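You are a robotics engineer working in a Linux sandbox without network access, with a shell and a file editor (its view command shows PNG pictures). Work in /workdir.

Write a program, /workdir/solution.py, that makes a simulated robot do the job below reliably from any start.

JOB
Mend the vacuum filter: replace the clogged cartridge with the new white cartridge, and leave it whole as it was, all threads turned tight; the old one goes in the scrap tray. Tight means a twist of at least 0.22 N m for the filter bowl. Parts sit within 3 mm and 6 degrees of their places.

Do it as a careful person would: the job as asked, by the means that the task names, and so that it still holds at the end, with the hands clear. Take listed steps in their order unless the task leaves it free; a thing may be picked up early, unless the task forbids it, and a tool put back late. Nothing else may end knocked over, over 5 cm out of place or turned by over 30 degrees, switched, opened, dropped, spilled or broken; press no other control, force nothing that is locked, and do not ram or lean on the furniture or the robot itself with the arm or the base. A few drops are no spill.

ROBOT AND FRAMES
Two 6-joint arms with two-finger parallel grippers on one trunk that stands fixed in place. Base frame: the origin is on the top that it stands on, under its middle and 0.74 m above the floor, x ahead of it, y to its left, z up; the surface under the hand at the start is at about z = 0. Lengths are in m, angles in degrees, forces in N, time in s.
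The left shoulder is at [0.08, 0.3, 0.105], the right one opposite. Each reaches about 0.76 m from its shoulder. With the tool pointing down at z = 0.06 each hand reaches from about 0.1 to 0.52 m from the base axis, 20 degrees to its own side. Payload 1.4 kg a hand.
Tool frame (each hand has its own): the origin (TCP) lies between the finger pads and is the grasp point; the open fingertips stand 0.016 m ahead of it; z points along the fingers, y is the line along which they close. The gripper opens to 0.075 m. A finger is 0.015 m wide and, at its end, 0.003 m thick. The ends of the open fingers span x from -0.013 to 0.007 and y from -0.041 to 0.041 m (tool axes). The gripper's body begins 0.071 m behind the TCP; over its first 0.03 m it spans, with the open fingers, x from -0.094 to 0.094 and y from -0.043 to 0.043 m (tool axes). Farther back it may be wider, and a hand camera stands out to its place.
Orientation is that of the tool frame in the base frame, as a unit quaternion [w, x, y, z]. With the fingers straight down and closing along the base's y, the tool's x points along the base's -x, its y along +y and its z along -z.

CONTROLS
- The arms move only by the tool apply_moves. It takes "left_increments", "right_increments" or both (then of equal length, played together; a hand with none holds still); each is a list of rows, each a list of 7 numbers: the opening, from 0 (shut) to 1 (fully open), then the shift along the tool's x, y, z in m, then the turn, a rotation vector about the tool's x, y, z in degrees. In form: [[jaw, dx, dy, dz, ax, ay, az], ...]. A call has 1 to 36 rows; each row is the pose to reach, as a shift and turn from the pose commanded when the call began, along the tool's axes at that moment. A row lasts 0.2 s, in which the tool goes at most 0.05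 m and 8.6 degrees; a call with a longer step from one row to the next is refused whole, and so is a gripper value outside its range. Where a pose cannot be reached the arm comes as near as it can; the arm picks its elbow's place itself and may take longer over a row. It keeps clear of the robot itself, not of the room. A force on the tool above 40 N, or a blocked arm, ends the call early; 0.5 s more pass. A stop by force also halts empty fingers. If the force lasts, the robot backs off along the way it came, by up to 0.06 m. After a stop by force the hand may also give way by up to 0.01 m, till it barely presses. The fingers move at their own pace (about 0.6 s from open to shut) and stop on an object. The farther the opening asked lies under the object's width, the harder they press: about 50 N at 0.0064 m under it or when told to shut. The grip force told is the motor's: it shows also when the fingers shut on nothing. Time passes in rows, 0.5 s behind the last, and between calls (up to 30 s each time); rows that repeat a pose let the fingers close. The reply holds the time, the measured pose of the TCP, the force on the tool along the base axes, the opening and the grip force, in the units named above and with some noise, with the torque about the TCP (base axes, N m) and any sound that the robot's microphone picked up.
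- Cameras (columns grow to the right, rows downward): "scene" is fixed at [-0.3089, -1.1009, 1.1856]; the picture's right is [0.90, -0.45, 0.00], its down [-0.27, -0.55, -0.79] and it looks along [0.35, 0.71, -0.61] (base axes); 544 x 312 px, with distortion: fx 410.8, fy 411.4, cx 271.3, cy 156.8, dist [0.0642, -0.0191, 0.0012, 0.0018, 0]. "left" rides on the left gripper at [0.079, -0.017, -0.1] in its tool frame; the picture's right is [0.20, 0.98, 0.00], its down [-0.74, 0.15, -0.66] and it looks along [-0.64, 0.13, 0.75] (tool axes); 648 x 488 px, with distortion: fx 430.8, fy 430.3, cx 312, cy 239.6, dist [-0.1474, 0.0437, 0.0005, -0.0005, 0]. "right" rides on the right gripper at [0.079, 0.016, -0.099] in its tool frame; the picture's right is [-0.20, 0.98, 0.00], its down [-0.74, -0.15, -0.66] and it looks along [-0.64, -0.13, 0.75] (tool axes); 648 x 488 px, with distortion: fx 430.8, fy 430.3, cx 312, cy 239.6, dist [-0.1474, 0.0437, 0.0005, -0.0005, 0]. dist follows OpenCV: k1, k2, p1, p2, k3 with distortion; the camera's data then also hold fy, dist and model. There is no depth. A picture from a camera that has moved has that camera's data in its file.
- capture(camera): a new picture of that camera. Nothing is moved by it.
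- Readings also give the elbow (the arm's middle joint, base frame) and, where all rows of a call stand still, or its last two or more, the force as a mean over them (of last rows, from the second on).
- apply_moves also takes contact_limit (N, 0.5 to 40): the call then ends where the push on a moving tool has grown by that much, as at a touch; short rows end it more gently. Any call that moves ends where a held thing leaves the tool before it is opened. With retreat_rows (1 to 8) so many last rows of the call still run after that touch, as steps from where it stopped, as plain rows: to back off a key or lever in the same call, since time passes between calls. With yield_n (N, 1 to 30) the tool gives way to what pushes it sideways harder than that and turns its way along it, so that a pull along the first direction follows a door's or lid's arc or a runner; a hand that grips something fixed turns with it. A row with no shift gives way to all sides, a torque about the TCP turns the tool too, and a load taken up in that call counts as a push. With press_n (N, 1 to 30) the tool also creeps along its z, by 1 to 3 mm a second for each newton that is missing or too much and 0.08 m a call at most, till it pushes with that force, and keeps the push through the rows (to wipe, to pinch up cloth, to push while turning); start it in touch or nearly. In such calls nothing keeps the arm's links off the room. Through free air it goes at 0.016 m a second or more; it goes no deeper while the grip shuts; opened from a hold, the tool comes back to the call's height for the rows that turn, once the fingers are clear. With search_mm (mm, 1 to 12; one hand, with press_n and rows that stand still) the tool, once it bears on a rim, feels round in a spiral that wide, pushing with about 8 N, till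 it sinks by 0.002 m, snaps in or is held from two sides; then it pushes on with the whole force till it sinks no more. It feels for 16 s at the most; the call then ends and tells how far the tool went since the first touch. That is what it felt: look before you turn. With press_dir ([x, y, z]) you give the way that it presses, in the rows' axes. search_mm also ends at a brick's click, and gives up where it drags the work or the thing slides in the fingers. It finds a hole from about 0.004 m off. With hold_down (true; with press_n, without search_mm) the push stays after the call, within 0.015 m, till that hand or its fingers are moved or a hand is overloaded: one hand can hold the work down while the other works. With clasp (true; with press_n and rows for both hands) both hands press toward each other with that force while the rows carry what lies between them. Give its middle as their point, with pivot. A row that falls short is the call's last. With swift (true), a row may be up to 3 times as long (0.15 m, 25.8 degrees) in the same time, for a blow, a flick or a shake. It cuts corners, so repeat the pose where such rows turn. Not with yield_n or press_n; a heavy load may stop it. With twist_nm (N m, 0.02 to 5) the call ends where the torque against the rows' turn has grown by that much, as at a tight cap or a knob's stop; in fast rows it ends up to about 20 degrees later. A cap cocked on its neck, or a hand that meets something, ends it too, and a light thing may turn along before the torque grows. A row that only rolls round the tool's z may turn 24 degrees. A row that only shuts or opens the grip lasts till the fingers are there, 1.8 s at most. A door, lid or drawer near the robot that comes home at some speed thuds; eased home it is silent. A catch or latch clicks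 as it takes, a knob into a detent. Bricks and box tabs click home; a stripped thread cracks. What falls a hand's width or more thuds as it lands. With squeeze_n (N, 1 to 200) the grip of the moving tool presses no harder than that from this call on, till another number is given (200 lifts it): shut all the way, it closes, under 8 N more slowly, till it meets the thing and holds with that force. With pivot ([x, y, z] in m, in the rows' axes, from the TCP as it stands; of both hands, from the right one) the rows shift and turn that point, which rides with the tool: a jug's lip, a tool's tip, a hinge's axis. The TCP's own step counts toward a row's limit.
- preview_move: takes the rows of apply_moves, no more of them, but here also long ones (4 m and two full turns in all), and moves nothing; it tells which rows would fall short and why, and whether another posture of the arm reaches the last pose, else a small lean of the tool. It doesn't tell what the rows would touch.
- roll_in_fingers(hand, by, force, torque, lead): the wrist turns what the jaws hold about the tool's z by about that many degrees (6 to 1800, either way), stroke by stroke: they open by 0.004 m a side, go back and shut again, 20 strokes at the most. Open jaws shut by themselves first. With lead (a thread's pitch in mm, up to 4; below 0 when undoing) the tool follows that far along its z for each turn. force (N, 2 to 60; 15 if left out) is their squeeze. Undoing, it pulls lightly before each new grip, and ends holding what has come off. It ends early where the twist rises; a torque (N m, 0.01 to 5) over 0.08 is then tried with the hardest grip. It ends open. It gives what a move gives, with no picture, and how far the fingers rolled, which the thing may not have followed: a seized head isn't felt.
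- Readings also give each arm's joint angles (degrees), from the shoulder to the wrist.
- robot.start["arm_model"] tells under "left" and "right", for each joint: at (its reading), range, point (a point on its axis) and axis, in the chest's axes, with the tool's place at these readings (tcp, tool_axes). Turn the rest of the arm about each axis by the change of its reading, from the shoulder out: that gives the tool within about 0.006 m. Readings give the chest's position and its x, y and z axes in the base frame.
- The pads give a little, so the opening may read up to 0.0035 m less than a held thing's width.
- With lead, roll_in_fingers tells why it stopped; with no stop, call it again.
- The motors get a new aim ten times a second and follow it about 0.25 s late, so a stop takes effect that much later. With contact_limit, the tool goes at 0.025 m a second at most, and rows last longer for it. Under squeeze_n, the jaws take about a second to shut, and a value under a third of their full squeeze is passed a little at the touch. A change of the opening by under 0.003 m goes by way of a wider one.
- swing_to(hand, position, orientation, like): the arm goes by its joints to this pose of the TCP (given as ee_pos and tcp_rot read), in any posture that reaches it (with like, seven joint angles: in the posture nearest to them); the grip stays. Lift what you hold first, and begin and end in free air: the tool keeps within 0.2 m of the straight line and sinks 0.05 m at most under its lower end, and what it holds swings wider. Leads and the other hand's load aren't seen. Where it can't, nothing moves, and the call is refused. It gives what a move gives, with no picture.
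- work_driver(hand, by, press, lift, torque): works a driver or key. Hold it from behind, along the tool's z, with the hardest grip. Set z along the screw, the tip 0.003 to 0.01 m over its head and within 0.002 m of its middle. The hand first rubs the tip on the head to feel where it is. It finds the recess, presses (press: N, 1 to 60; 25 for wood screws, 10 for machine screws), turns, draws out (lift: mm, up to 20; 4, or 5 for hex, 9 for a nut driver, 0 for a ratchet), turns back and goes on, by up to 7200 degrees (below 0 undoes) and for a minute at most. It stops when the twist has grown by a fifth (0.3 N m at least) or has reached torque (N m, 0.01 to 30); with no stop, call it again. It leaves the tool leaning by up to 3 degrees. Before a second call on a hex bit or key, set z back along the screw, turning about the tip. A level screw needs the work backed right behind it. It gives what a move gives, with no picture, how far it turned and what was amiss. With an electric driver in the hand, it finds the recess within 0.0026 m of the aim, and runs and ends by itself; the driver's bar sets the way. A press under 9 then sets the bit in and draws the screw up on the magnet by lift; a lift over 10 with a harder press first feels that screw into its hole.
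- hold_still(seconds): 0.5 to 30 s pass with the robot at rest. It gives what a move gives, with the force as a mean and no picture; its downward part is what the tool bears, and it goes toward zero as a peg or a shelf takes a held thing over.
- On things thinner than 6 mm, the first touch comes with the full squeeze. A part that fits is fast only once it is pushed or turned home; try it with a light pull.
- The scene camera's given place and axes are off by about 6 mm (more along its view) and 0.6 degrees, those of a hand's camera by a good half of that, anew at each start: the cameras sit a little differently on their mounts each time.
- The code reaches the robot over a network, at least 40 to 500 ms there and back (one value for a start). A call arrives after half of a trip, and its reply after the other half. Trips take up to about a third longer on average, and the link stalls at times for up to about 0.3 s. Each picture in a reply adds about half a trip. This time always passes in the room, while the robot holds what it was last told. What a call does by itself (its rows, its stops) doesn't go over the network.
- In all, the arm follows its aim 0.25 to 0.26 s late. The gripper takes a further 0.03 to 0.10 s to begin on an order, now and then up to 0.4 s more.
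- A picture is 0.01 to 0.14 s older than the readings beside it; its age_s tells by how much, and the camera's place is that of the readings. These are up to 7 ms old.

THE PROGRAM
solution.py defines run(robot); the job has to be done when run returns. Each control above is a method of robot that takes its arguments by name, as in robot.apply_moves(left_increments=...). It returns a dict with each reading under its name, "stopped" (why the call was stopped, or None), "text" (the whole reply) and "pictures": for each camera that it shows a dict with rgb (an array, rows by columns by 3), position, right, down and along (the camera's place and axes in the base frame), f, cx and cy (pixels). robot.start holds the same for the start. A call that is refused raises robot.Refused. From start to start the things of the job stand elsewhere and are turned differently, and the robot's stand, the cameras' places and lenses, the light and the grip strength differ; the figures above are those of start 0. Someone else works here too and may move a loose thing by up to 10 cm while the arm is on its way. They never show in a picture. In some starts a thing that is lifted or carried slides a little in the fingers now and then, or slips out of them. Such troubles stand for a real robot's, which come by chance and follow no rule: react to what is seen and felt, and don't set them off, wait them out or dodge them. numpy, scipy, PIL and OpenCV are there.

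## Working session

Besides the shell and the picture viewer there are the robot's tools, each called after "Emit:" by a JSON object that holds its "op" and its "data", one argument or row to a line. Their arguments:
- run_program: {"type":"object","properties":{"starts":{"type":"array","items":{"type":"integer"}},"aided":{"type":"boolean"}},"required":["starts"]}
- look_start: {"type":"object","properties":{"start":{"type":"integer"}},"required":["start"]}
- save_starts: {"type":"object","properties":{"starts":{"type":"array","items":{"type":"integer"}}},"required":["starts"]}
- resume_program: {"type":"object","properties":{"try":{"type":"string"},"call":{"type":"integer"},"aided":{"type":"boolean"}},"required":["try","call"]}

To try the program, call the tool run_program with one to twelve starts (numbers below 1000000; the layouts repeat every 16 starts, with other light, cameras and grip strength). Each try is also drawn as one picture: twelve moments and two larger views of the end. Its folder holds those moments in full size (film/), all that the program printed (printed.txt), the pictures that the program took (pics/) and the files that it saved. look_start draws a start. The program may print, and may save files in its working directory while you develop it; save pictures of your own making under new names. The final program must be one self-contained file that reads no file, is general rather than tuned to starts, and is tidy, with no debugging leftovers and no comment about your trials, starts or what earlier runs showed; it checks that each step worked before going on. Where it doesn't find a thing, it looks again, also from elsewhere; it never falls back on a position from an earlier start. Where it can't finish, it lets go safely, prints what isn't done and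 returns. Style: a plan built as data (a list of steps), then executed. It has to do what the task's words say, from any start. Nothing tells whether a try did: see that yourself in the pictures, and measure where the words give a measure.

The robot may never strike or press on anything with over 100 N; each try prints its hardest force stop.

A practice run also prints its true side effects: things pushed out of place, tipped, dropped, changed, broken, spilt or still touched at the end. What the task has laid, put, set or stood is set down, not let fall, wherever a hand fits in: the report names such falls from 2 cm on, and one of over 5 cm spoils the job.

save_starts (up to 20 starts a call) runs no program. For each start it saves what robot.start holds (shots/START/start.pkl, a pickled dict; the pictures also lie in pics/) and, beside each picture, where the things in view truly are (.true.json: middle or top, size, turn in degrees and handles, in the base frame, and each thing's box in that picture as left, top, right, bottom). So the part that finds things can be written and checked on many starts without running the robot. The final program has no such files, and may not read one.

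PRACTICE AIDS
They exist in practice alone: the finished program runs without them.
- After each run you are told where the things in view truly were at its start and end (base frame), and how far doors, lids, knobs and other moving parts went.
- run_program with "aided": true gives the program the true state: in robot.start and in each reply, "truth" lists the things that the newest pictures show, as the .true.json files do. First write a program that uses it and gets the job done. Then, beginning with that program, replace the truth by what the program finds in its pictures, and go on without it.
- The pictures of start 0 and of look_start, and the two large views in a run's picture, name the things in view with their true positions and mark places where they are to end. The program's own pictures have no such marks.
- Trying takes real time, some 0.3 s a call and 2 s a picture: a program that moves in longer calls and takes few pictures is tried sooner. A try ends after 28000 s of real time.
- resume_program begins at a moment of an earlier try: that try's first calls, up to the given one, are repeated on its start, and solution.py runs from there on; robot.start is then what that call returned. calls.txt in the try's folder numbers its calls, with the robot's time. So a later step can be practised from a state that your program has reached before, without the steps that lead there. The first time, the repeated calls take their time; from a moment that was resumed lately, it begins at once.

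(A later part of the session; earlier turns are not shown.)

```bash
cd /workdir && cat src/00_head* src/10_shapes* src/25_arm* src/30_lookout*
```

```text
"""Mend the vacuum filter: bowl off, clogged cartridge into the scrap tray, white cartridge on, bowl back and tight.

Lengths are in metres and angles in radians unless a name says otherwise. A pose is a 4 x 4 matrix. The arm's
readings are some degrees and millimetres off, so every grasp and every fit is guided by the hand's camera, in whose
pictures the outlines of the parts are matched to models of their shape.
"""
from collections import namedtuple
from contextlib import suppress
from itertools import product

import cv2
import numpy as np
from numpy.linalg import inv, norm
from scipy.spatial import ConvexHull
from scipy.spatial.transform import Rotation

DEG = np.pi / 180
UP = np.array([0.0, 0.0, 1.0])
DOWN = np.diag([-1.0, 1.0, -1.0])


class Trouble(Exception):
    """A step did not work out; it may be tried again."""


# ------------------------------------------------------------------------------------------------------- geometry

def turn(vector):
    return cv2.Rodrigues(np.array(vector, float))[0]


def turn_of(matrix):
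    return Rotation.from_matrix(matrix[:3, :3]).as_rotvec()


def nearest_rotation(matrix):
    left, _, right = np.linalg.svd(matrix)
    return left @ right


def pose(rotation=np.eye(3), position=(0.0, 0.0, 0.0)):
    result = np.eye(4)
    result[:3, :3], result[:3, 3] = rotation, position
    return result


def raised(frame, height):
    return pose(position=height * UP) @ frame


def spun(angle):
    return pose(turn(angle * UP))


def carried(frame, points):
    return np.asarray(points) @ frame[:3, :3].T + frame[:3, 3]


def unit(vector):
    return vector / max(norm(vector), 1e-12)


def swing(source, target):
    """The shortest turn, as a vector, that takes one direction into another."""
    axis = np.cross(source, target)
    return unit(axis) * np.arctan2(norm(axis), np.dot(source, target))


def tilt_of(frame):
    return norm(swing(frame[:3, 2], UP))


def circle(radius, z, count=48):
    angles = np.arange(count) * 2 * np.pi / count
    return np.c_[radius * np.cos(angles), radius * np.sin(angles), np.full(count, z)]


def cylinder(radius, low, high, count=48):
    return np.vstack([circle(radius, low, count), circle(radius, high, count)])


def tube(start, end, radius):
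    along = np.subtract(end, start)
    return cylinder(radius, 0, norm(along), 20) @ turn(swing(UP, unit(along + 1e-9))).T + start


def rounded(half_x, half_y, corner):
    """A box's corners, each replaced by the given points."""
    return np.vstack([corner + [i * half_x, j * half_y, 0] for i in (-1, 1) for j in (-1, 1)])


# --------------------------------------------------------------------------------------------------------- shapes

# A part is convex. Its outline is sought by cues: (colour channel, the step in it from inside to outside).
# `seen` tells where: "clear" of the shape's other parts, "all" round, or on the "near" or "far" side of a disc.
Part = namedtuple("Part", "corners cues seen", defaults=((), "clear"))
# A shape is a thing in one of the ways that it can rest. Probes are points that show a certain colour class wherever
# it is seen from; `yaws` are the turns at which it looks different; `body` is the thing's upright frame within it;
# `slant` is the hand's lean that keeps it clear of the bench both before and after it gives the shape a quarter turn;
# `held` are the parts to go by when it is in the hand, if they differ.
Shape = namedtuple("Shape", "name parts probes radius height yaws body slant held",
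                   defaults=([0], np.eye(4), 40 * DEG, None))
Placed = namedtuple("Placed", "shape pose")

ON_BENCH = (("green", 0.2),)
DARK = (("light", 0.05),)

SEAT_Z = 0.052
SPIGOT_Z = 0.072
BOWL_Z = 0.040
TRAY_FLOOR_Z = 0.004
PITCH = 0.002


def head_shape():
    """The filter's head: plate, block, boss and the two hoses, which run along its x."""
    dome = np.vstack([circle(0.0045 * np.cos(a), 0.036 + 0.0045 * np.sin(a), 16) for a in np.linspace(0, 1.5, 5)])
    parts = [Part(rounded(0.0418, 0.0548, np.array([[0, 0, 0.0045]])), ON_BENCH),
             Part(rounded(0.0287, 0.0314, np.vstack([dome, circle(0.0045, 0.005, 16)])), ON_BENCH),
             Part(cylinder(0.024, BOWL_Z, SEAT_Z)), Part(cylinder(0.007, SEAT_Z, SPIGOT_Z, 12))]
    hose, sine, cosine = [], np.sin(np.linspace(0, np.pi / 2, 4)), np.cos(np.linspace(0, np.pi / 2, 4))
    for side in (-1, 1):
        path = np.vstack([[0, 0.049, 0.0226],
                          np.c_[0.0102 * (1 - cosine), 0.0617 + 0.0102 * sine, np.full(4, 0.0226)],
                          np.c_[0.0603 + 0.0102 * sine, np.full(4, 0.0719), 0.0124 + 0.0102 * cosine],
                          [0.0705, 0.0719, 0.005]]) * [1, side, 1]
        parts += [Part(tube(a, b, 0.00363), (("blue", -0.2),)) for a, b in zip(path, path[1:])]
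        parts += [Part(tube([0, side * 0.036, 0.0226], [0, side * 0.05, 0.0226], 0.009)),
                  Part(cylinder(0.008, 0, 0.005, 12) + [0.0705, side * 0.0719, 0])]
        hose += list(np.linspace(path[3], path[6], 7))
    block = np.vstack([rounded(0.025, 0.028, np.array([[0, 0, 0.012], [0, 0, 0.035]])), circle(0.015, 0.02, 6)])
    probes = [("blue", np.array(hose)), ("grey", block), ("bench", circle(0.092, 0.0, 14))]
    return Shape("filter", parts, probes, 0.1, SPIGOT_Z, range(0, 360, 12))


def cartridge_shape(name, colour):
    """A pleated tube between two dark caps."""
    radius, height = 0.018, 0.048
    foot = Part(cylinder(0.0178, 0.0004, 0.0054), DARK)
    top = Part(cylinder(0.0178, 0.0446, 0.0478), DARK + (("red", 0.08),) if colour == "brown" else DARK, "all")
    pleats = Part(cylinder(0.0172, 0.0054, 0.0446), ON_BENCH)
    around = np.vstack([circle(0.026, z, 10) for z in (0.0, height)])
    body = np.vstack([circle(0.01, z, 4) for z in (0.008, 0.016, 0.024)])
    probes = [("dark", circle(0.012, height, 8)), (colour, body), ("bench", around)]
    # Over the dark boss the foot's own outline is lost, but the lower end of clean pleats stands out.
    held = [foot._replace(cues=ON_BENCH + (("light", 0.4),)), top, pleats,
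            Part(circle(0.0172, 0.0055), (("filled", -0.3),), "near")]
    return Shape(name, [foot, top, pleats], probes, radius, height, held=held if colour == "pale" else None)


def bowl_shape():
    radius, height, ring = 0.027, 0.068, 0.0153
    glass = np.vstack([cylinder(0.0263, ring, height - 0.001), circle(0.0256, height)])
    parts = [Part(cylinder(0.0276, 0.0019, ring), DARK, "all"),
             Part(circle(0.0263, 0.0169), (("light", -0.06),), "near"),
             Part(circle(0.024, 0.0014), (("light", -0.06),), "far"),
             Part(glass, (("green", 0.1), ("light", -0.04)))]
    around = np.vstack([circle(0.038, z, 10) for z in (0.0, height)])
    probes = [("dark", circle(0.026, 0.007, 12)), ("haze", circle(0.015, height, 8)), ("bench", around)]
    return Shape("bowl", parts, probes, radius, height)


def tray_shape():
    """A square tray. Toward their foot its walls mirror the bench, and only a tinge of their red is left."""
    corner = np.vstack([circle(0.0082, z, 24) for z in (0.003, 0.0342)])
    floor = np.vstack([rounded(w, w, np.array([[0, 0, 0.02]])) for w in (0.015, 0.035, 0.047)])
    return Shape("scrap tray", [Part(rounded(0.0465, 0.0465, corner), (("red", -0.15), ("tinge", -0.08)))],
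                 [("red", floor), ("bench", circle(0.088, 0.018, 12))], 0.075, 0.035, range(0, 90, 15))


def finger_parts(opening):
    """The two fingers in the tool frame."""
    tip = np.array([[0.007, 0, 0.0151], [0.007, 0.002, 0.0151], [-0.0063, 0, 0.0151], [-0.0063, 0.002, 0.0151]])
    knee = np.array([[0.007, 0, -0.0127], [0.007, 0.0069, -0.0127], [-0.0274, 0, -0.0127]])
    root = np.array([[0.007, 0, -0.05], [0.007, 0.0225, -0.05], [-0.0434, 0, -0.05]])
    base = root * [1, 1.3, 1] - 0.03 * UP
    return [Part((np.vstack(corners) + [0, opening / 2, 0]) * [1, side, 1], cues) for side in (-1, 1)
            for corners, cues in (((tip, knee), DARK), ((knee, root), DARK), ((root, base), ()))]


def hand_points(opening):
    """Points all over the fingers, the front of the gripper's body and the camera, in the tool frame."""
    fingers = [np.linspace(corners[:, None], corners[None], 5).reshape(-1, 3) for corners, *_ in finger_parts(opening)]
    x, y = np.meshgrid(np.linspace(-0.094, 0.094, 13), np.linspace(-0.08, 0.08, 11))
    body = np.c_[x.ravel(), y.ravel(), np.full(x.size, -0.071)]
    return np.unique(np.vstack([*fingers, body, circle(0.025, -0.09, 8) + [0.08, 0, 0]]).round(4), axis=0)


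def gap_to(placed, points):
    """How near the points come to a thing; below zero where they are inside it."""
    local = carried(inv(placed.pose), points)
    walls = [ConvexHull(np.vstack([part.corners, part.corners - 0.001 * UP])).equations for part in placed.shape.parts]
    return min((local @ wall[:, :3].T + wall[:, 3]).max(axis=1).min() for wall in walls)


def toppled(shape, body, height, yaws, slant, probes):
    """A shape as it rests with its upright frame at `body`."""
    parts = [part._replace(corners=carried(body, part.corners)) for part in shape.parts
             if part.seen in ("clear", "all")]
    return Shape(shape.name, parts, probes, shape.radius, height, yaws, body, slant)


def lying(shape, colour, slant):
    """A round thing on its side, its top toward x."""
    half, radius = shape.height / 2, shape.radius
    body = pose(turn([0, 90 * DEG, 0]), [-half, 0, radius])
    middle = np.array([[x * half, y * radius, 1.6 * radius] for x in (-0.4, 0, 0.4) for y in (-0.5, 0, 0.5)])
    around = np.array([[x, y, radius] for x in (-half, 0, half) for y in (-radius - 0.012, radius + 0.012)])
    end = carried(body, circle(0.8 * radius, 0.002, 10))
    probes = [(colour, middle), ("bench", around), ("dark", end)]
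    return toppled(shape, body, 2 * radius, range(0, 360, 15), slant, probes)


def upended(shape, slant):
    body = pose(DOWN, shape.height * UP)
    probes = [(colour, carried(body, points)) for colour, points in shape.probes]
    return toppled(shape, body, shape.height, [0], slant, probes)


HEAD, BOWL, TRAY = head_shape(), bowl_shape(), tray_shape()
WHITE, CLOGGED = cartridge_shape("white cartridge", "pale"), cartridge_shape("clogged cartridge", "brown")
# The ways in which each thing can rest; each is a quarter turn farther from upright than the one before it.
RESTING = {HEAD.name: [HEAD],
           TRAY.name: [TRAY],
           BOWL.name: [BOWL, lying(BOWL, "haze", 36 * DEG), upended(BOWL, 47 * DEG)],
           WHITE.name: [WHITE, lying(WHITE, "pale", 40 * DEG)],
           CLOGGED.name: [CLOGGED, lying(CLOGGED, "brown", 40 * DEG)]}


def upright(shape):
    return RESTING[shape.name][0]


def on_side(shape):
    return abs(shape.body[2, 2]) < 0.5


def width_of(shape, grip):
    """How wide a shape is between the fingers, which hold it across or by its two ends."""
    return upright(shape).height if abs((grip @ shape.body)[1, 2]) > 0.7 else 2 * shape.radius

# ------------------------------------------------------------------------------------------------------------ arm

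FULL_OPENING = 0.075
TRAVEL_Z = 0.155
CROSSBAR_ROW = 0.84
FINGER_ROOM = 0.018
SQUEEZE_N = 30
Load = namedtuple("Load", "shape grip")


class Arm:
    """One arm. Its poses are the readings, put right by what its camera has shown."""

    def __init__(self, robot, side, seen):
        self.robot, self.side, self.seen = robot, side, seen
        model = robot.start["arm_model"][side]
        chest = pose(np.array(robot.start["chest axes"], float).T, robot.start["chest position"])
        moving = np.ptp(model["range"], axis=1) > 0
        self.axes = np.array([unit(chest[:3, :3] @ axis) for axis in np.array(model["axis"])[moving]])
        self.points = carried(chest, np.array(model["point"])[moving])
        self.limits = (np.array(model["range"]) - np.array(model["at"])[:, None])[moving].T * DEG
        self.rest = chest @ pose(nearest_rotation(np.array(model["tool_axes"]).T), model["tcp"])
        self.take(robot.start)
        self.jaw = min(1.0, self.opening / FULL_OPENING)
        self.given_mount = inv(self.measured) @ camera_pose(robot.start["pictures"][side])
        self.mount, self.mount_merit = self.given_mount, 0
        self.slant, self.lift, self.offset = np.zeros(3), 0.0, np.zeros(3)
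        self.load = None

    def take(self, reply):
        w, x, y, z = reply[f"{self.side}_tcp_rot"]
        self.measured = pose(Rotation.from_quat([x, y, z, w]).as_matrix(), reply[f"{self.side}_ee_pos"])
        self.opening = float(reply[f"{self.side}_grip_width"])
        self.force = np.array(reply[f"{self.side}_wrist_force"], float)
        self.torque = np.array(reply[f"{self.side}_torque"], float)

    @property
    def tool(self):
        rotation = turn(self.heading(self.measured) @ self.slant) @ self.measured[:3, :3]
        return pose(rotation, self.measured[:3, 3] + self.lift * UP + rotation @ self.offset)

    def as_read(self, tool):
        """What the readings will be when the tool is at a pose."""
        position = tool[:3, 3] - self.lift * UP - tool[:3, :3] @ self.offset
        return pose(turn(self.heading(pose(position=position)) @ -self.slant) @ tool[:3, :3], position)

    def heading(self, tool):
        x, y, _ = tool[:3, 3] - self.points[0]
        return turn(np.arctan2(y, x) * UP)

    def place_of(self, tool):
        """A pose as seen from the arm's foot: bearing, distance, height, lean (sideways, inward) and roll."""
        x, y, _ = tool[:3, 3] - self.points[0]
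        bearing = np.arctan2(y, x)
        local = turn(-bearing * UP) @ tool[:3, :3]
        lean = swing(-UP, local[:, 2])
        return np.r_[bearing, np.hypot(x, y), tool[2, 3], lean[:2], turn_of(turn(-lean) @ local @ DOWN)[2]]

    def pose_at(self, place):
        heading = turn(place[0] * UP)
        return pose(heading @ turn([*place[3:5], 0]) @ turn(place[5] * UP) @ DOWN,
                    heading @ [place[1], 0, place[2]] + self.points[0] * [1, 1, 0])

    def posture(self, position, roll=0.0, lean=0.0):
        """The pose at a position with the fingers down, leaning outward and rolled from the arm's heading."""
        return self.pose_at([*self.place_of(pose(DOWN, position))[:3], 0, -lean, roll])

    def wrist_at(self, tool, margin=2 * DEG):
        """Points along the wrist with the tool at a pose; None if the joints do not get there with room to spare."""
        target = self.as_read(tool)
        place, joints = self.place_of(target), np.zeros(len(self.axes))
        joints[0], joints[-1] = place[0] * self.axes[0, 2], place[5] * self.axes[-1, 2]
        for _ in range(25):
            frame, axes, points = np.eye(4), [], []
            for axis, point, angle in zip(self.axes, self.points, joints):
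                axes.append(frame[:3, :3] @ axis)
                points.append(carried(frame, point))
                rotation = turn(axis * angle)
                frame = frame @ pose(rotation, point - rotation @ point)
            frame = frame @ self.rest
< truncated lines 322-328 >
...      joints = np.clip(joints + step / max(1, norm(step) / 0.6), self.limits[0] + margin, self.limits[1] - margin)
        return None

    def reaches(self, tool, margin=2 * DEG):
        return self.wrist_at(tool, margin) is not None

    def row(self, origin, target):
        change = inv(origin) @ target
        return [float(value) for value in (self.jaw, *change[:3, 3], *(turn_of(change) / DEG))]

    def send(self, control, rows, **options):
        try:
            return control(**{f"{self.side}_increments": rows}, **options)
        except self.robot.Refused as refusal:
            raise Trouble(f"a move was refused: {refusal}") from refusal

    def keeps_clear(self, tool):
        """Whether the preview has the hand clear of the robot itself, even a little nearer to the arm's foot."""
        nearer = self.as_read(self.pose_at(self.place_of(tool) - [0, 0.008, 0, 0, 0, 0]))
        text = self.send(self.robot.preview_move, [self.row(self.measured, nearer)])["text"]
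        return "no clear posture" not in text or "other arm" in text

    def play(self, poses, **options):
        """Run through poses, one a row. Returns why the robot stopped early, if it did."""
        origin, poses = self.measured, [self.as_read(each) for each in poses]
        while poses:
            rows = []
            while poses and len(rows) < 36 and norm(turn_of(inv(origin) @ poses[0])) < 170 * DEG:
                last = poses.pop(0)
                rows.append(self.row(origin, last))
            reply = self.send(self.robot.apply_moves, rows, **options)
            self.take(reply)
            if self.load is not None and (self.opening < width_of(*self.load) - 0.006
                                          or "left the tool" in (reply["stopped"] or "")):
                raise Trouble(f"the {self.unload().name} has slipped out of the fingers")
            if reply["stopped"]:
                return reply["stopped"]
            origin = last
        return None

    def move(self, target, step=0.02, turn_step=7 * DEG, **options):
        """Go to a pose, swinging round the arm's foot."""
        start, end = self.place_of(self.tool), self.place_of(target)
        span = end - start
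        length = norm([span[0] * max(start[1], end[1]), span[1], span[2]])
        angle = np.hypot(span[0] + span[5], norm(span[3:5]) + abs(span[0]) * norm(start[3:5]))
        count = int(np.ceil(max(length / step, angle / turn_step, 0.1)))
        paces = np.r_[0.4, np.ones(count - 1), 0.6] if count > 2 else np.ones(count)
        return self.play([self.pose_at(start + span * share) for share in np.cumsum(paces) / paces.sum()], **options)

    def go(self, target, within=0.003, step=0.02):
        """Move through free air till the pose is reached; on the way down, feel for what may be in the way."""
        if target[2, 3] < min(self.tool[2, 3], TRAVEL_Z) - 0.01 and not self.lower(target, 12, 0.006):
            raise Trouble(f"something is in the way under the {self.side} hand")
        for _ in range(4):
            miss = inv(self.tool) @ target
            distance = norm(miss[:3, 3]) + 0.04 * norm(turn_of(miss))
            if distance < within:
                return
            aim = target if distance > 0.003 else self.tool @ pose(turn(turn_of(miss)), 0.6 * miss[:3, 3])
            stopped = self.move(aim, step)
            if stopped:
                raise Trouble(f"the {self.side} hand was stopped on its way: {stopped}")

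    def eased(self, tool, most_lean, pivot=None):
        """The pose, leant outward about a point no farther than the arm needs in order to reach it."""
        pivot = tool[:3, 3] if pivot is None else pivot
        across = np.cross(unit((pivot - self.points[0]) * [1, 1, 0]), UP)
        for lean in np.arange(0, most_lean + 1e-6, DEG):
            leaning = pose(turn(across * lean), pivot - turn(across * lean) @ pivot) @ tool
            if self.reaches(leaning, DEG):
                return leaning
        raise Trouble(f"the {self.side} arm does not reach that far")

    def over(self, target):
        """The pose at travelling height over another one; it keeps as little of that one's lean as the joints allow."""
        bearing, distance, _, sideways, inward, roll = self.place_of(target)
        for share in (0.0, 0.5, 1.0):
            with suppress(Trouble):
                place = [bearing, distance, TRAVEL_Z, share * sideways, share * inward, roll]
                return self.eased(self.pose_at(place), 45 * DEG)
        raise Trouble(f"the {self.side} arm does not get over that place")

    def rise(self):
        if self.tool[2, 3] < TRAVEL_Z - 0.008:
            self.go(self.over(self.tool), 0.008)

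    def travel(self, target, within=0.003):
        """Go up, across and down to a pose."""
        if norm((target - self.tool)[:2, 3]) > 0.015 or norm(turn_of(inv(self.tool) @ target)) > 20 * DEG:
            self.rise()
            if target[2, 3] < TRAVEL_Z - 0.015:
                self.go(self.over(target), 0.01)
        self.go(target, within)

    def set_jaw(self, opening, **options):
        self.jaw = min(1.0, opening / FULL_OPENING)
        self.play([self.tool], **options)

    def unload(self):
        """Note where the load has left the hand. Returns its shape."""
        (shape, grip), self.load = self.load, None
        self.seen[shape.name] = Placed(shape, self.tool @ grip)
        return shape

    def viewpoint(self, point):
        """A pose at travelling height from which the camera sees a point clear of the fingers."""
        for ahead, lean, roll in product((0.5, 0.3), range(0, 31, 6), (0, 35, -35, 70, -70, 100, -100)):
            sight = np.array([-ahead, -self.mount[1, 3] * 4, 1.0])
            tool = self.posture([point[0], point[1], TRAVEL_Z], roll * DEG, lean * DEG)
            for _ in range(5):
                eye, ray = (tool @ self.mount)[:3, 3], tool[:3, :3] @ sight
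                miss = point - eye - ray * (point[2] - eye[2]) / ray[2]
                tool = self.posture(tool[:3, 3] + 0.8 * miss, roll * DEG, lean * DEG)
            if norm(miss) < 0.015 and self.place_of(tool)[1] > 0.11 and self.reaches(tool):
                return tool
        return None

    def look(self):
        """Take a picture; find in it the camera's seat by the fingers, or how the load sits in them."""
        shot = self.robot.capture(camera=self.side)["pictures"][self.side]
        self.measured = camera_pose(shot) @ inv(self.given_mount)
        picture, fingers = Picture(shot, self.given_mount), finger_parts(self.opening)
        picture.hidden[int(CROSSBAR_ROW * len(picture.hidden)):] = 1
        if self.load is None:
            match = picture.fit(fingers, np.eye(4), [0.004] * 3 + [0.6 * DEG] * 3, 25)
            if merit_of(match) > self.mount_merit:
                self.mount, self.mount_merit = inv(match.pose) @ self.given_mount, merit_of(match)
        picture.camera = self.tool @ self.mount
        picture.hidden = np.maximum(picture.hidden, picture.cover(inv(self.mount), fingers, 3))
        if self.load is not None:
            self.measure_load(picture)
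            picture.hidden = np.maximum(picture.hidden,
                                        picture.cover(inv(self.mount) @ self.load.grip, self.load.shape.parts, 3))
        return picture

    def measure_load(self, picture):
        """Find how the load sits in the fingers, in which it may have slid down."""
        shape, grip = self.load
        doubt = [0.004, 0.0007, 0.004, 1 * DEG, 4 * DEG, 1e-4]
        best = max((picture.fit(shape.held or shape.parts, raised(self.tool @ grip, -slide), doubt, 12, masked=False)
                    for slide in (0.0, 0.005, 0.01, 0.015)), key=merit_of)
        if best.share > 0.3:
            self.load = Load(shape, inv(self.tool) @ best.pose)

    def level(self, picture, found):
        """Put the readings right by a shape that is known to rest on the bench. Returns its pose."""
        tcp = self.tool[:3, 3]
        rotation = turn(swing(found[:3, 2], UP))
        change = pose(rotation, tcp - rotation @ tcp)
        lift = -(change @ found)[2, 3]
        self.slant = self.slant + self.heading(self.tool).T @ turn_of(rotation)
        self.lift += lift
        picture.camera = raised(change, lift) @ picture.camera
        return raised(change, lift) @ found

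    def holding(self, grip, foot, roll):
        """The tool's pose that has a shape, gripped so, upright on a point."""
        plumb = self.posture(foot, roll)
        rotation = turn(swing((plumb @ grip)[:3, 2], UP)) @ plumb[:3, :3]
        return pose(rotation, foot - rotation @ grip[:3, 3])

    def lower(self, target, force, slack=0.003):
        """Go to a pose gently; a touch on the way ends it. Tells whether the pose was reached."""
        for _ in range(3):
            if not self.move(target, 0.004, contact_limit=force) or norm((target - self.tool)[:3, 3]) < slack:
                return True
        return False

    def open_for(self, shape, grip):
        self.set_jaw(width_of(shape, grip) + FINGER_ROOM)

    def shut_on(self, shape, grip):
        self.set_jaw(0, squeeze_n=SQUEEZE_N)
        if abs(self.opening - width_of(shape, grip) + 0.0015) > 0.004:
            self.open_for(shape, grip)
            raise Trouble(f"the fingers did not close on the {shape.name}")
        self.load = Load(shape, grip)

    def let_go(self):
        grip = self.load.grip
        self.open_for(self.unload(), grip)

# -------------------------------------------------------------------------------------------------------- looking

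LOOKOUTS = [(0.28, 0.16), (0.24, 0.0), (0.27, 0.34), (0.38, 0.05), (0.17, 0.12), (0.3, -0.15), (0.15, -0.08),
            (0.4, 0.25), (0.42, -0.12), (0.2, -0.25), (0.2, 0.42), (0.16, 0.24)]


class Lookout:
    """Finds the things with the hands' cameras and remembers where each was last seen."""

    def __init__(self, robot):
        self.seen = {}
        self.arms = [Arm(robot, "left", self.seen), Arm(robot, "right", self.seen)]
        self.arm = self.main = self.arms[0]
        self.picture = None

    @property
    def axis(self):
        return self.seen[HEAD.name].pose[:3, 3]

    @property
    def other(self):
        return next(arm for arm in self.arms if arm is not self.arm)

    def use(self, arm):
        """Change hands; the one that has been at work goes back to its own side."""
        if arm is not self.arm:
            self.arm.rise()
            self.arm.go(self.arm.over(self.arm.pose_at([0, 0.24, 0, 0, 0, 0])), 0.01, 0.03)
            self.arm = arm

    def look_at(self, point):
        """Take a picture of a point on the bench; False if the hand cannot."""
        viewpoint = self.arm.viewpoint(np.r_[point[:2], 0.02])
        if viewpoint is not None:
            self.arm.travel(viewpoint, 0.01)
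            self.picture = self.arm.look()
        return viewpoint is not None

    def spot(self, thing):
        """Whether the last picture shows a thing on the bench, whichever way it rests."""
        for shape in RESTING[thing.name]:
            match = self.picture.find(shape, [spun(yaw * DEG) for yaw in shape.yaws])
            if match is not None:
                self.seen[thing.name] = Placed(shape, match.pose)
                return True
        return False

    def search(self, thing):
        """Find a thing on the bench, beginning where it was last seen."""
        points = list(LOOKOUTS)
        if thing.name in self.seen:
            last = self.seen[thing.name].pose[:2, 3]
            points = [last] + sorted(points, key=lambda point: norm(point - last))
        for arm, point in product([self.arm, self.other] if self.arm.load is None else [self.arm], points):
            self.use(arm)
            if self.look_at(point):
                for other in (WHITE, TRAY):
                    if other is not thing and other.name not in self.seen:
                        self.spot(other)
                if self.spot(thing):
                    return self.seen[thing.name]
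        raise Trouble(f"the {thing.name} is nowhere to be seen")

    def follow(self, thing, screens=()):
        """Take a picture from here and put a thing's place and the arm's readings right by it; False if it is gone."""
        self.picture = self.arm.look()
        shape, last = self.seen[thing.name]
        doubt = [0.004, 0.004, 0.003, 1.2 * DEG, 1.2 * DEG, 2 * DEG if len(shape.yaws) > 1 else 1e-4]
        for shifts in (np.zeros((1, 3)), circle(0.006, 0, 6)):
            match = max((self.picture.fit(shape.parts + list(screens), pose(position=shift) @ last, doubt, 14)
                         for shift in shifts), key=merit_of)
            if match.share > 0.6 and match.count > 40:
                break
        else:
            match = self.picture.find(shape, [pose(last[:3, :3])], last[:3, 3], 0.03)
        if match is not None:
            self.seen[thing.name] = Placed(shape, self.arm.level(self.picture, match.pose))
        return match is not None

    def see_head(self):
        if not self.follow(HEAD, [Part(cylinder(BOWL.radius, SEAT_Z, BOWL_Z + BOWL.height))]):
            raise Trouble("the filter cannot be made out")

    def height_on_filter(self, thing):
        """How high a thing's foot was last seen on the filter; None if it is not there."""
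        foot = self.seen[thing.name].pose[:3, 3] if thing.name in self.seen else np.zeros(3)
        return foot[2] if foot[2] > 0.03 and norm((foot - self.axis)[:2]) < 0.012 else None

    def match_on_filter(self, thing, heights):
        """The best match of a thing on the filter in the last picture, or None if its colours are not there."""
        doubt = [0.001, 0.001, 0.003, 1.5 * DEG, 1.5 * DEG, 1e-4]
        match = max((self.picture.fit(thing.parts, pose(position=self.axis + height * UP), doubt, 8)
                     for height in heights), key=merit_of)
        colour, probes = thing.probes[0 if thing is BOWL else 1]
        shown = np.nan_to_num(self.picture.share(colour, carried(match.pose, probes))).mean()
        return match if match.share > 0.35 and match.count > 40 and shown > 0.25 else None

    def survey(self):
        """Look at the filter and note what is on it. A cartridge under the bowl stays as it was last seen."""
        self.use(self.main)
        viewpoint = self.arm.viewpoint(self.axis + 0.02 * UP)
        if viewpoint is None:
            raise Trouble("the filter is out of reach")
        self.arm.travel(viewpoint, 0.005)
        self.see_head()
        for thing, heights in ((BOWL, (BOWL_Z, BOWL_Z + 0.006)), (CLOGGED, (SEAT_Z,)), (WHITE, (SEAT_Z,))):
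            match = self.match_on_filter(thing, heights)
            if match is not None:
                self.seen[thing.name] = Placed(thing, match.pose)
                if thing is BOWL:
                    return
            elif self.height_on_filter(thing) is not None:
                self.seen[thing.name] = Placed(thing, pose(position=self.axis))
```

```bash
cd /workdir && cat src/40_handling*
```

```text
# ------------------------------------------------------------------------------------------------------- handling

ROLLS = np.arange(-100, 101, 20) * DEG
HOVER = 0.032
WRIST_RADIUS = 0.05
# The outline of the gripper's body and of its camera, with some room to spare.
BODY_RIM = np.vstack([circle(0.06, -0.071, 16) - [0.044, 0, 0], circle(0.03, -0.075, 8) + [0.075, 0, 0]])
EASY, FEASIBLE = 0.45, 1.0
# Where to look for a free place.
BETWEEN_ARMS, FARTHER_ON = [(0.2, 0.04), (0.28, -0.04), (0.2, -0.08)], [(0.3, 0.1), (0.28, 0.24)]
# A hold is a pose of the tool and the pose of a shape in the tool frame.
Hold = namedtuple("Hold", "tool grip")
# The hand comes from above (side 0) or at a slant from one of two sides; a thing on its side may be held by its ends.
Style = namedtuple("Style", "side by_ends")
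FROM_ABOVE, RIGHTING = Style(0, False), Style(1, False)
STYLES = [FROM_ABOVE, Style(0, True), RIGHTING, Style(-1, False), Style(1, True)]


def grip_on(shape, style=FROM_ABOVE):
    """Where a shape's foot lies in the tool frame when it is gripped in a style."""
    if on_side(shape):
        tcp = [0 if style.by_ends else 0.29 * style.side * upright(shape).height, 0, max(shape.radius, 0.025)]
    else:
        tcp = [0, 0, max(shape.height - (0.018 if style.side else 0.032), 0.03)]
    return inv(pose(turn([0, style.side * shape.slant, 0]) @ DOWN, tcp)) @ spun(style.by_ends * np.pi / 2)


class Handling(Lookout):
    """Picks things up from the bench and sets them down."""

    def __init__(self, robot):
        super().__init__(robot)
        self.missed = []

    def clutter(self, points, known):
        """How far the last picture shows something else than the bench at some points; NaN behind the known things."""
        picture = self.picture
        masks = sum(picture.cover(inv(picture.camera) @ placed.pose, placed.shape.parts, 3) for placed in known)
        return np.where(picture.read(masks, picture.pixels(points)) > 0.5, np.nan, 1 - picture.share("bench", points))

    def overhang(self, points, known):
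        """The share of some points under which something tall stands, for the bench shows at no height there."""
        columns = self.clutter(points * [1, 1, 0] + np.linspace(0, 0.08, 5)[:, None, None] * UP, known)
        return np.mean((columns[0] > 0.3) & (np.fmin.reduce(columns) > 0.3))

    def hindrance(self, arm, shape, hold):
        """How awkward a hold is for the open hand and its arm; infinite where the arm does not get there."""
        place = arm.place_of(raised(hold.tool, shape.height + HOVER - hold.tool[2, 3]))
        wrist = arm.wrist_at(hold.tool)
        if wrist is None or not any(arm.reaches(arm.pose_at(place - [0, 0, 0, 0, lean, 0])) for lean in (0, 8 * DEG)):
            return np.inf
        own = [Placed(shape, hold.tool @ hold.grip)]
        others = [placed for name, placed in self.seen.items() if name != shape.name]
        if min(gap_to(placed, wrist) for placed in others) < WRIST_RADIUS:
            return np.inf
        hand = carried(hold.tool, hand_points(width_of(shape, hold.grip) + FINGER_ROOM))
        gap = min(gap_to(placed, hand) for placed in others)
        under_wrist = np.nan_to_num(1 - self.picture.share("bench", wrist * [1, 1, 0])) * (wrist[:, 2] < 0.14)
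        stretch = norm((wrist[0] - arm.points[0])[:2])
        misses = sum(norm((hold.tool - tool)[:3] * [0.1, 0.1, 0.1, 1]) < 0.04 for tool in self.missed)
        return (np.nan_to_num(self.clutter(hand[hand[:, 2] < 0.045], own), nan=0.15).mean()
                + 4 * self.overhang(carried(hold.tool, BODY_RIM), own + others)
                + under_wrist.mean() + 40 * max(0.0, 0.012 - gap) + 15 * max(0.0, stretch - 0.46)
                + 0.03 * abs(place[5]) + 0.35 * misses)

    def easiest(self, arm, shape, holds, most):
        """Those of some holds that are less awkward than `most` and clear of the robot itself, the easiest first."""
        hindrances = np.array([self.hindrance(arm, shape, hold) for hold in holds])
        return (holds[i] for i in hindrances.argsort() if hindrances[i] < most and arm.keeps_clear(holds[i].tool))

    def best_grasp(self, arm, placed, style, most):
        """An arm's easiest hold, in a style, on a thing that rests on the bench; None if it has none."""
        shape, foot = placed.shape, placed.pose[:3, 3] * [1, 1, 0]
        if style.by_ends and (shape.name == BOWL.name or not on_side(shape)):
            return None
        if on_side(shape):
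            yaw = np.arctan2(placed.pose[1, 0], placed.pose[0, 0])
            ends = (0,) if shape.name == BOWL.name else (0, np.pi)
            frames = [pose(position=foot) @ spun(yaw + end) for end in ends]
        else:
            frames = [arm.posture(foot, roll) @ pose(DOWN) for roll in ROLLS]
        # A leaning hand keeps its camera on the upper side, from where it sees the thing against the bench.
        grips = [grip for grip in (grip_on(shape, style), spun(np.pi) @ grip_on(shape, style)) if grip[0, 2] > -0.1]
        holds = [Hold(frame @ inv(grip), grip) for frame, grip in product(frames, grips)]
        return next(self.easiest(arm, shape, holds, most), None)

    def get_round(self, thing, hold):
        """Bring the open fingers down round a thing, guided by the camera. Returns the thing's pose."""
        arm, shape = self.arm, self.seen[thing.name].shape
        self.seen[thing.name] = Placed(shape, hold.tool @ hold.grip)
        arm.open_for(shape, hold.grip)
        arm.travel(arm.eased(raised(hold.tool, shape.height + HOVER - hold.tool[2, 3]), 20 * DEG))
        if not self.follow(thing):
            raise Trouble(f"the {thing.name} is no longer where it was")
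        for within in (0.002, 0.002, 0.002, 0.003, 0.005):
            found = self.seen[thing.name].pose
            target = arm.eased(found @ inv(hold.grip), 6 * DEG)
            if norm((inv(arm.tool) @ target)[:3, 3] * [1, 1, 0.6]) < within:
                return found
            if arm.tool[2, 3] > shape.height + 0.016:
                arm.go(arm.eased(raised(target, shape.height + 0.02 - target[2, 3]), 12 * DEG), 0.002)
            if not arm.lower(target, 12):
                raise Trouble(f"something is in the way of the fingers beside the {thing.name}")
            self.follow(thing)
        raise Trouble(f"the fingers do not get round the {thing.name}")

    def take(self, thing, hold):
        """Grip a thing and lift it. A hold that fails is noted, so that another one is preferred next time."""
        arm = self.arm
        self.missed.append(hold.tool)
        found = self.get_round(thing, hold)
        grip = inv(arm.tool) @ found
        grip[1, 3] = 0.0
        arm.shut_on(self.seen[thing.name].shape, grip)
        self.missed.clear()
        arm.go(arm.eased(raised(arm.tool, 0.04), 12 * DEG), 0.01, 0.01)
        self.picture = arm.look()

    def pick_up(self, thing, any_way_up=False):
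        """Get a thing from the bench into the main hand; it is first stood up or moved to a better place if need be."""
        for _ in range(8):
            placed, ways = self.search(thing), RESTING[thing.name]
            fallen = placed.shape is not thing and not any_way_up
            arms = [self.arm, self.other] if self.arm is self.main else [self.arm]
            choices = [(EASY, RIGHTING, self.arm)] if fallen else []
            for most, style, arm in choices + list(product((EASY, FEASIBLE), STYLES, arms)):
                hold = self.best_grasp(arm, placed, style, most)
                if hold is not None:
                    break
            else:
                raise Trouble(f"the {thing.name} is out of reach")
            if arm is not self.arm:
                self.use(arm)
                continue
            self.take(thing, hold)
            if arm is self.main and not fallen and not style.side:
                return
            if fallen and style is RIGHTING:
                righted = next(way for way, after in zip(ways, ways[1:]) if after is placed.shape)
                arm.load = Load(righted, arm.load.grip @ placed.shape.body @ inv(righted.body))
            self.set_aside()
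            self.use(self.main)
        raise Trouble(f"the {thing.name} cannot be got hold of")

    def hover(self, rest):
        """Carry the load over the pose in which it is to rest."""
        self.arm.travel(self.arm.eased(raised(rest @ inv(self.arm.load.grip), 0.05), 20 * DEG))

    def set_down(self, rest):
        """Lower the load from over a pose till it rests there, let go and draw the hand up."""
        arm, foot = self.arm, rest[:3, 3]
        target = rest @ inv(arm.load.grip)
        # The more the hand leans, the less sure is its height.
        doubt = 0.012 + 0.03 * norm(target[:2, 2])
        arm.go(arm.eased(raised(target, doubt + 0.006), 8 * DEG, foot))
        if not arm.lower(arm.eased(raised(target, 0.002 - doubt), 6 * DEG, foot), 9, 2 * doubt - 0.002):
            raise Trouble(f"something is in the way under the {arm.load.shape.name}")
        clear = arm.load.shape.height + HOVER + foot[2]
        arm.let_go()
        arm.go(arm.eased(raised(arm.tool, clear - arm.tool[2, 3]), 20 * DEG), 0.008)

    def free_places(self):
        """Places that the last picture shows to be clear all round, the best first."""
        x, y = np.meshgrid(np.arange(0.17, 0.4, 0.02), np.arange(-0.15, 0.3, 0.02))
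        places = np.c_[x.ravel(), y.ravel(), np.zeros(x.size)]
        for arm in {self.arm, self.main}:
            distance = norm((places - arm.points[0])[:, :2], axis=1)
            places = places[(distance > 0.19) & (distance < (0.38 if self.arm is self.main else 0.42))]
        around = np.vstack([circle(radius, 0.0, int(500 * radius)) for radius in np.arange(0.006, 0.06, 0.008)])
        taken = np.nan_to_num(1 - self.picture.share("bench", places[:, None] + around), nan=0.03).mean(axis=1)
        cost = taken + 0.02 * norm(places - self.axis, axis=1)
        for name, placed in self.seen.items():
            if name != self.arm.load.shape.name:
                cost += 0.6 * np.maximum(0.15 - norm((places - placed.pose[:3, 3])[:, :2], axis=1), 0)
        chosen = []
        for index in cost.argsort():
            if taken[index] < 0.022 and all(norm(places[index] - other) > 0.035 for other in chosen):
                chosen.append(places[index])
        return chosen[:6]

    def set_aside(self):
        """Set the load down on a free place; a fallen thing is laid so that the main hand can stand it up."""
        arm, shape = self.arm, self.arm.load.shape
        for point in BETWEEN_ARMS + (FARTHER_ON if arm is self.main else []):
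            for place in self.free_places() if self.look_at(point) else []:
                holds = [Hold(arm.holding(arm.load.grip, place, roll), arm.load.grip) for roll in ROLLS]
                for hold in self.easiest(arm, shape, holds, EASY):
                    rest = hold.tool @ hold.grip
                    if shape is upright(shape) or self.best_grasp(self.main, Placed(shape, rest), RIGHTING, 0.7 * EASY):
                        self.hover(rest)
                        self.picture = arm.look()
                        return self.set_down(rest)
        raise Trouble("there is no free place on the bench")
```

```bash
cd /workdir && cat src/50_job*
```

```text
# ------------------------------------------------------------------------------------------------------------ job

STROKE = 160 * DEG
# Twists as the wrist reads them, its own friction of up to about 0.15 N m included.
TIGHT_NM, HOME_NM = 0.4, 0.6


class Job(Handling):
    """The work on the filter. Each step goes by what was last seen, so that it can be taken again."""

    felt_tight = False

    def on_axis(self, grip, height, roll=0.0):
        """The tool's pose that has a thing, gripped so, on the filter's axis with its foot at a height."""
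        foot = self.axis + height * UP
        return self.arm.eased(self.arm.holding(grip, foot, roll), 12 * DEG, foot)

    def load_height(self):
        return (self.arm.tool @ self.arm.load.grip)[2, 3]

    def roll(self):
        return self.arm.place_of(self.arm.tool)[5]

    def straddle(self, thing, height):
        """Bring the open fingers down round a thing on the filter."""
        arm, grip = self.arm, grip_on(thing)
        arm.open_for(thing, grip)
        arm.travel(self.on_axis(grip, height + thing.height + 0.026 - grip[2, 3]))
        self.see_head()
        if not arm.lower(self.on_axis(grip, height), 12):
            raise Trouble(f"something is in the way of the fingers beside the {thing.name}")
        self.see_head()

    def grip_on_filter(self, thing, height, roll=0.0):
        """Shut the fingers that straddle a thing on the filter."""
        arm, grip = self.arm, grip_on(thing)
        arm.go(self.on_axis(grip, height, roll), 0.0015)
        arm.shut_on(thing, grip)
        sitting = carried(inv(arm.tool), self.axis + height * UP)
        arm.load = Load(thing, pose(DOWN, sitting * [1, 0, 1]))

    def centre_wrist(self, height):
        """Find how far the fingers stand off the wrist's axis, from where the filter seems to be at three rolls."""
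        arm, rows, places = self.arm, [], []
        for roll in (0, 45, -50):
            if roll:
                arm.go(self.on_axis(grip_on(BOWL), height, roll * DEG))
                self.see_head()
            rows.append(np.c_[np.eye(2), -arm.tool[:2, :2]])
            places.append(self.axis[:2] - arm.tool[:2, :2] @ arm.offset[:2])
            if roll:
                solution = np.linalg.lstsq(np.vstack(rows), np.concatenate(places), rcond=None)[0]
                self.seen[HEAD.name].pose[:2, 3], arm.offset[:2] = solution[:2], solution[2:]

    def lift_off(self, height):
        """Draw the load up along the filter's axis till its foot is at a height."""
        arm = self.arm
        if not arm.lower(self.on_axis(arm.load.grip, height, self.roll()), 15):
            raise Trouble(f"the {arm.load.shape.name} does not come off")

    def unscrew(self):
        """Turn the straddled bowl back, stroke by stroke, till a light pull lifts it."""
        arm, height = self.arm, BOWL_Z + 0.003
        for _ in range(14):
            self.grip_on_filter(BOWL, height, -STROKE / 2)
            arm.move(self.on_axis(arm.load.grip, height + PITCH * STROKE / (2 * np.pi), STROKE / 2), turn_step=8 * DEG)
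            before = arm.tool[2, 3]
            arm.move(raised(arm.tool, 0.005), 0.003)
            if arm.tool[2, 3] - before > 0.003 and arm.force[2] > -12:
                return
            arm.let_go()
        raise Trouble("the bowl does not come free")

    def line_up(self, heights, within):
        """Bring the load down over the filter through these heights till the camera shows it on the axis."""
        arm = self.arm
        for height in heights:
            self.see_head()
            foot = arm.tool @ arm.load.grip
            centred = norm((foot[:3, 3] - self.axis)[:2]) < within and tilt_of(foot) < 1.5 * DEG
            if centred and foot[2, 3] < heights[0] + 0.002:
                return
            arm.move(self.on_axis(arm.load.grip, height), 0.004, contact_limit=12)

    def fit_over(self, top, rest):
        """Lower the load over the top of a spigot or boss till it rests at a height; lift it again if it catches."""
        arm = self.arm
        for nudge in [np.zeros(3), np.zeros(3), *circle(0.0015, 0, 4)]:
            self.line_up(top + np.array([0.007, 0.005, 0.004, 0.003]), 0.0008)
            if nudge.any():
                arm.move(pose(position=nudge) @ self.on_axis(arm.load.grip, top + 0.002), 0.004, contact_limit=9)
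            arm.lower(pose(position=nudge) @ self.on_axis(arm.load.grip, rest - 0.006), 9, 0.008)
            self.see_head()
            if self.load_height() < rest + 0.0025:
                return
            arm.move(self.on_axis(arm.load.grip, top + 0.012), 0.004)
        raise Trouble(f"the {arm.load.shape.name} does not go on")

    def bring_over_filter(self, thing, height):
        self.pick_up(thing)
        self.arm.rise()
        self.arm.travel(self.on_axis(self.arm.load.grip, height))

    def proves_tight(self):
        """Turn the held bowl on in small steps till the wrist feels the twist of a tight thread."""
        arm = self.arm
        for _ in range(16):
            arm.play([arm.tool @ spun(1.5 * DEG)] * 2)
            if arm.torque[2] > HOME_NM:
                break
        return arm.torque[2] > TIGHT_NM

    def recover(self):
        """Empty the hand safely and see how things stand."""
        self.free_hand()
        if HEAD.name in self.seen:
            self.survey()

    def free_hand(self):
        """Leave the load on the filter if it is on already, else set it aside; then draw the hand up."""
        arm = self.arm
        if arm.load is not None:
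            foot = (arm.tool @ arm.load.grip)[:3, 3]
            top = SEAT_Z + WHITE.height if arm.load.shape is BOWL else SPIGOT_Z
            if norm((foot - self.axis)[:2]) < 0.008 and foot[2] < top - 0.006:
                arm.lower(self.on_axis(arm.load.grip, BOWL_Z, self.roll()), 9, 0.02)
                arm.let_go()
            else:
                self.set_aside()
        elif arm.jaw == 0:
            arm.set_jaw(arm.opening + FINGER_ROOM)
        arm.rise()
        arm.set_jaw(FULL_OPENING)

    def set_down_here(self):
        arm = self.arm
        if arm.load is not None:
            arm.lower(raised(arm.tool, -self.load_height() - 0.005), 9)
            arm.let_go()
        arm.rise()

    def give_up(self):
        for way in (self.free_hand, self.set_down_here):
            try:
                return way()
            except Trouble as trouble:
                print(f"letting go: {trouble}")

    def find_things(self):
        self.search(HEAD)
        self.main = min(self.arms, key=lambda arm: norm(arm.points[0] - self.axis))
        self.survey()
        for thing in (TRAY, WHITE):
            if thing.name not in self.seen:
                self.search(thing)

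    def bowl_is_on(self):
        self.survey()
        return self.height_on_filter(BOWL) is not None

    def take_bowl_off(self):
        if self.height_on_filter(BOWL) is not None:
            self.straddle(BOWL, BOWL_Z + 0.003)
            self.centre_wrist(BOWL_Z + 0.003)
            self.unscrew()
            self.lift_off(SEAT_Z + WHITE.height + 0.012)
            self.set_aside()
        else:
            self.search(BOWL)

    def bowl_is_off(self):
        return not self.bowl_is_on()

    def in_tray(self):
        """The pose in which the load is to rest in the middle of the scrap tray."""
        grip, floor = self.arm.load.grip, self.seen[TRAY.name].pose[:3, 3] * [1, 1, 0] + TRAY_FLOOR_Z * UP
        return self.arm.holding(grip, floor, 0.0) @ grip

    def scrap_clogged(self):
        if self.height_on_filter(CLOGGED) is not None:
            self.straddle(CLOGGED, SEAT_Z)
            self.grip_on_filter(CLOGGED, SEAT_Z)
            self.lift_off(SPIGOT_Z + 0.015)
        elif self.clogged_is_scrapped():
            return
        else:
            self.pick_up(CLOGGED, any_way_up=True)
        for _ in range(3):
            self.search(TRAY)
            self.hover(self.in_tray())
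            if self.follow(TRAY):
                return self.set_down(self.in_tray())
        raise Trouble("the scrap tray is not under the hand")

    def clogged_is_scrapped(self):
        inside = np.array(list(product(np.linspace(-0.04, 0.04, 17), np.linspace(-0.04, 0.04, 17), [0.025])))
        tray = self.search(TRAY).pose
        return np.nan_to_num(1 - self.picture.share("red", carried(tray, inside))).mean() > 0.08

    def fit_white(self):
        arm = self.main
        if self.height_on_filter(WHITE) is None:
            self.bring_over_filter(WHITE, SPIGOT_Z + 0.02)
            self.fit_over(SPIGOT_Z, SEAT_Z)
        else:
            self.straddle(WHITE, SEAT_Z)
            self.grip_on_filter(WHITE, SEAT_Z)
        arm.lower(raised(arm.tool, -0.006), 15, 0.01)
        arm.let_go()

    def white_is_seated(self):
        self.survey()
        return abs((self.height_on_filter(WHITE) or 0.0) - SEAT_Z) < 0.002

    def put_bowl_on(self):
        arm, top = self.main, SEAT_Z + WHITE.height
        if self.height_on_filter(BOWL) is None:
            self.bring_over_filter(BOWL, top + 0.012)
            self.line_up(top + np.array([0.008, 0.006, 0.005]), 0.002)
            if not arm.lower(self.on_axis(arm.load.grip, SEAT_Z + 0.014), 10):
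                raise Trouble("the bowl does not go over the cartridge")
            self.fit_over(SEAT_Z, BOWL_Z + 0.006)
            arm.let_go()

    def tighten_bowl(self):
        arm, height = self.main, BOWL_Z + 0.003
        self.straddle(BOWL, height)
        if self.felt_tight and (self.height_on_filter(BOWL) or 0.0) > BOWL_Z + 0.002:
            self.felt_tight = False
            self.unscrew()
            self.lift_off(SEAT_Z + 0.012)
            self.fit_over(SEAT_Z, BOWL_Z + 0.006)
            arm.let_go()
        for _ in range(14):
            self.grip_on_filter(BOWL, height, STROKE / 2)
            target = self.on_axis(arm.load.grip, height - PITCH * STROKE / (2 * np.pi), -STROKE / 2)
            self.felt_tight = arm.move(target, turn_step=5 * DEG, press_n=4, twist_nm=0.3) and self.proves_tight()
            arm.let_go()
            if self.felt_tight:
                return
        raise Trouble("the bowl does not get tight")

    def bowl_is_home(self):
        self.survey()
        return abs((self.height_on_filter(BOWL) or 0.0) - BOWL_Z) < 0.002


# ----------------------------------------------------------------------------------------------------------- plan

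Step = namedtuple("Step", "aim action check")
ATTEMPTS = 6
PLAN = [Step("find the filter, the scrap tray and the white cartridge", Job.find_things, Job.bowl_is_on),
        Step("unscrew the bowl and set it aside", Job.take_bowl_off, Job.bowl_is_off),
        Step("put the clogged cartridge in the scrap tray", Job.scrap_clogged, Job.clogged_is_scrapped),
        Step("fit the white cartridge", Job.fit_white, Job.white_is_seated),
        Step("set the bowl on its thread", Job.put_bowl_on, Job.bowl_is_on),
        Step("screw the bowl tight", Job.tighten_bowl, Job.bowl_is_home)]


def carry_out(job, step):
    for attempt in range(ATTEMPTS):
        try:
            if attempt:
                job.recover()
            step.action(job)
            if step.check(job):
                return True
            print(f"{step.aim}: the picture does not show it done")
        except Trouble as trouble:
            print(f"{step.aim}: {trouble}")
    return False


def run(robot):
    job = Job(robot)
    for index, step in enumerate(PLAN):
        if not carry_out(job, step):
            job.give_up()
            print("Not done: " + "; ".join(left.aim for left in PLAN[index:]))
            return
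    print("The filter is mended.")
```

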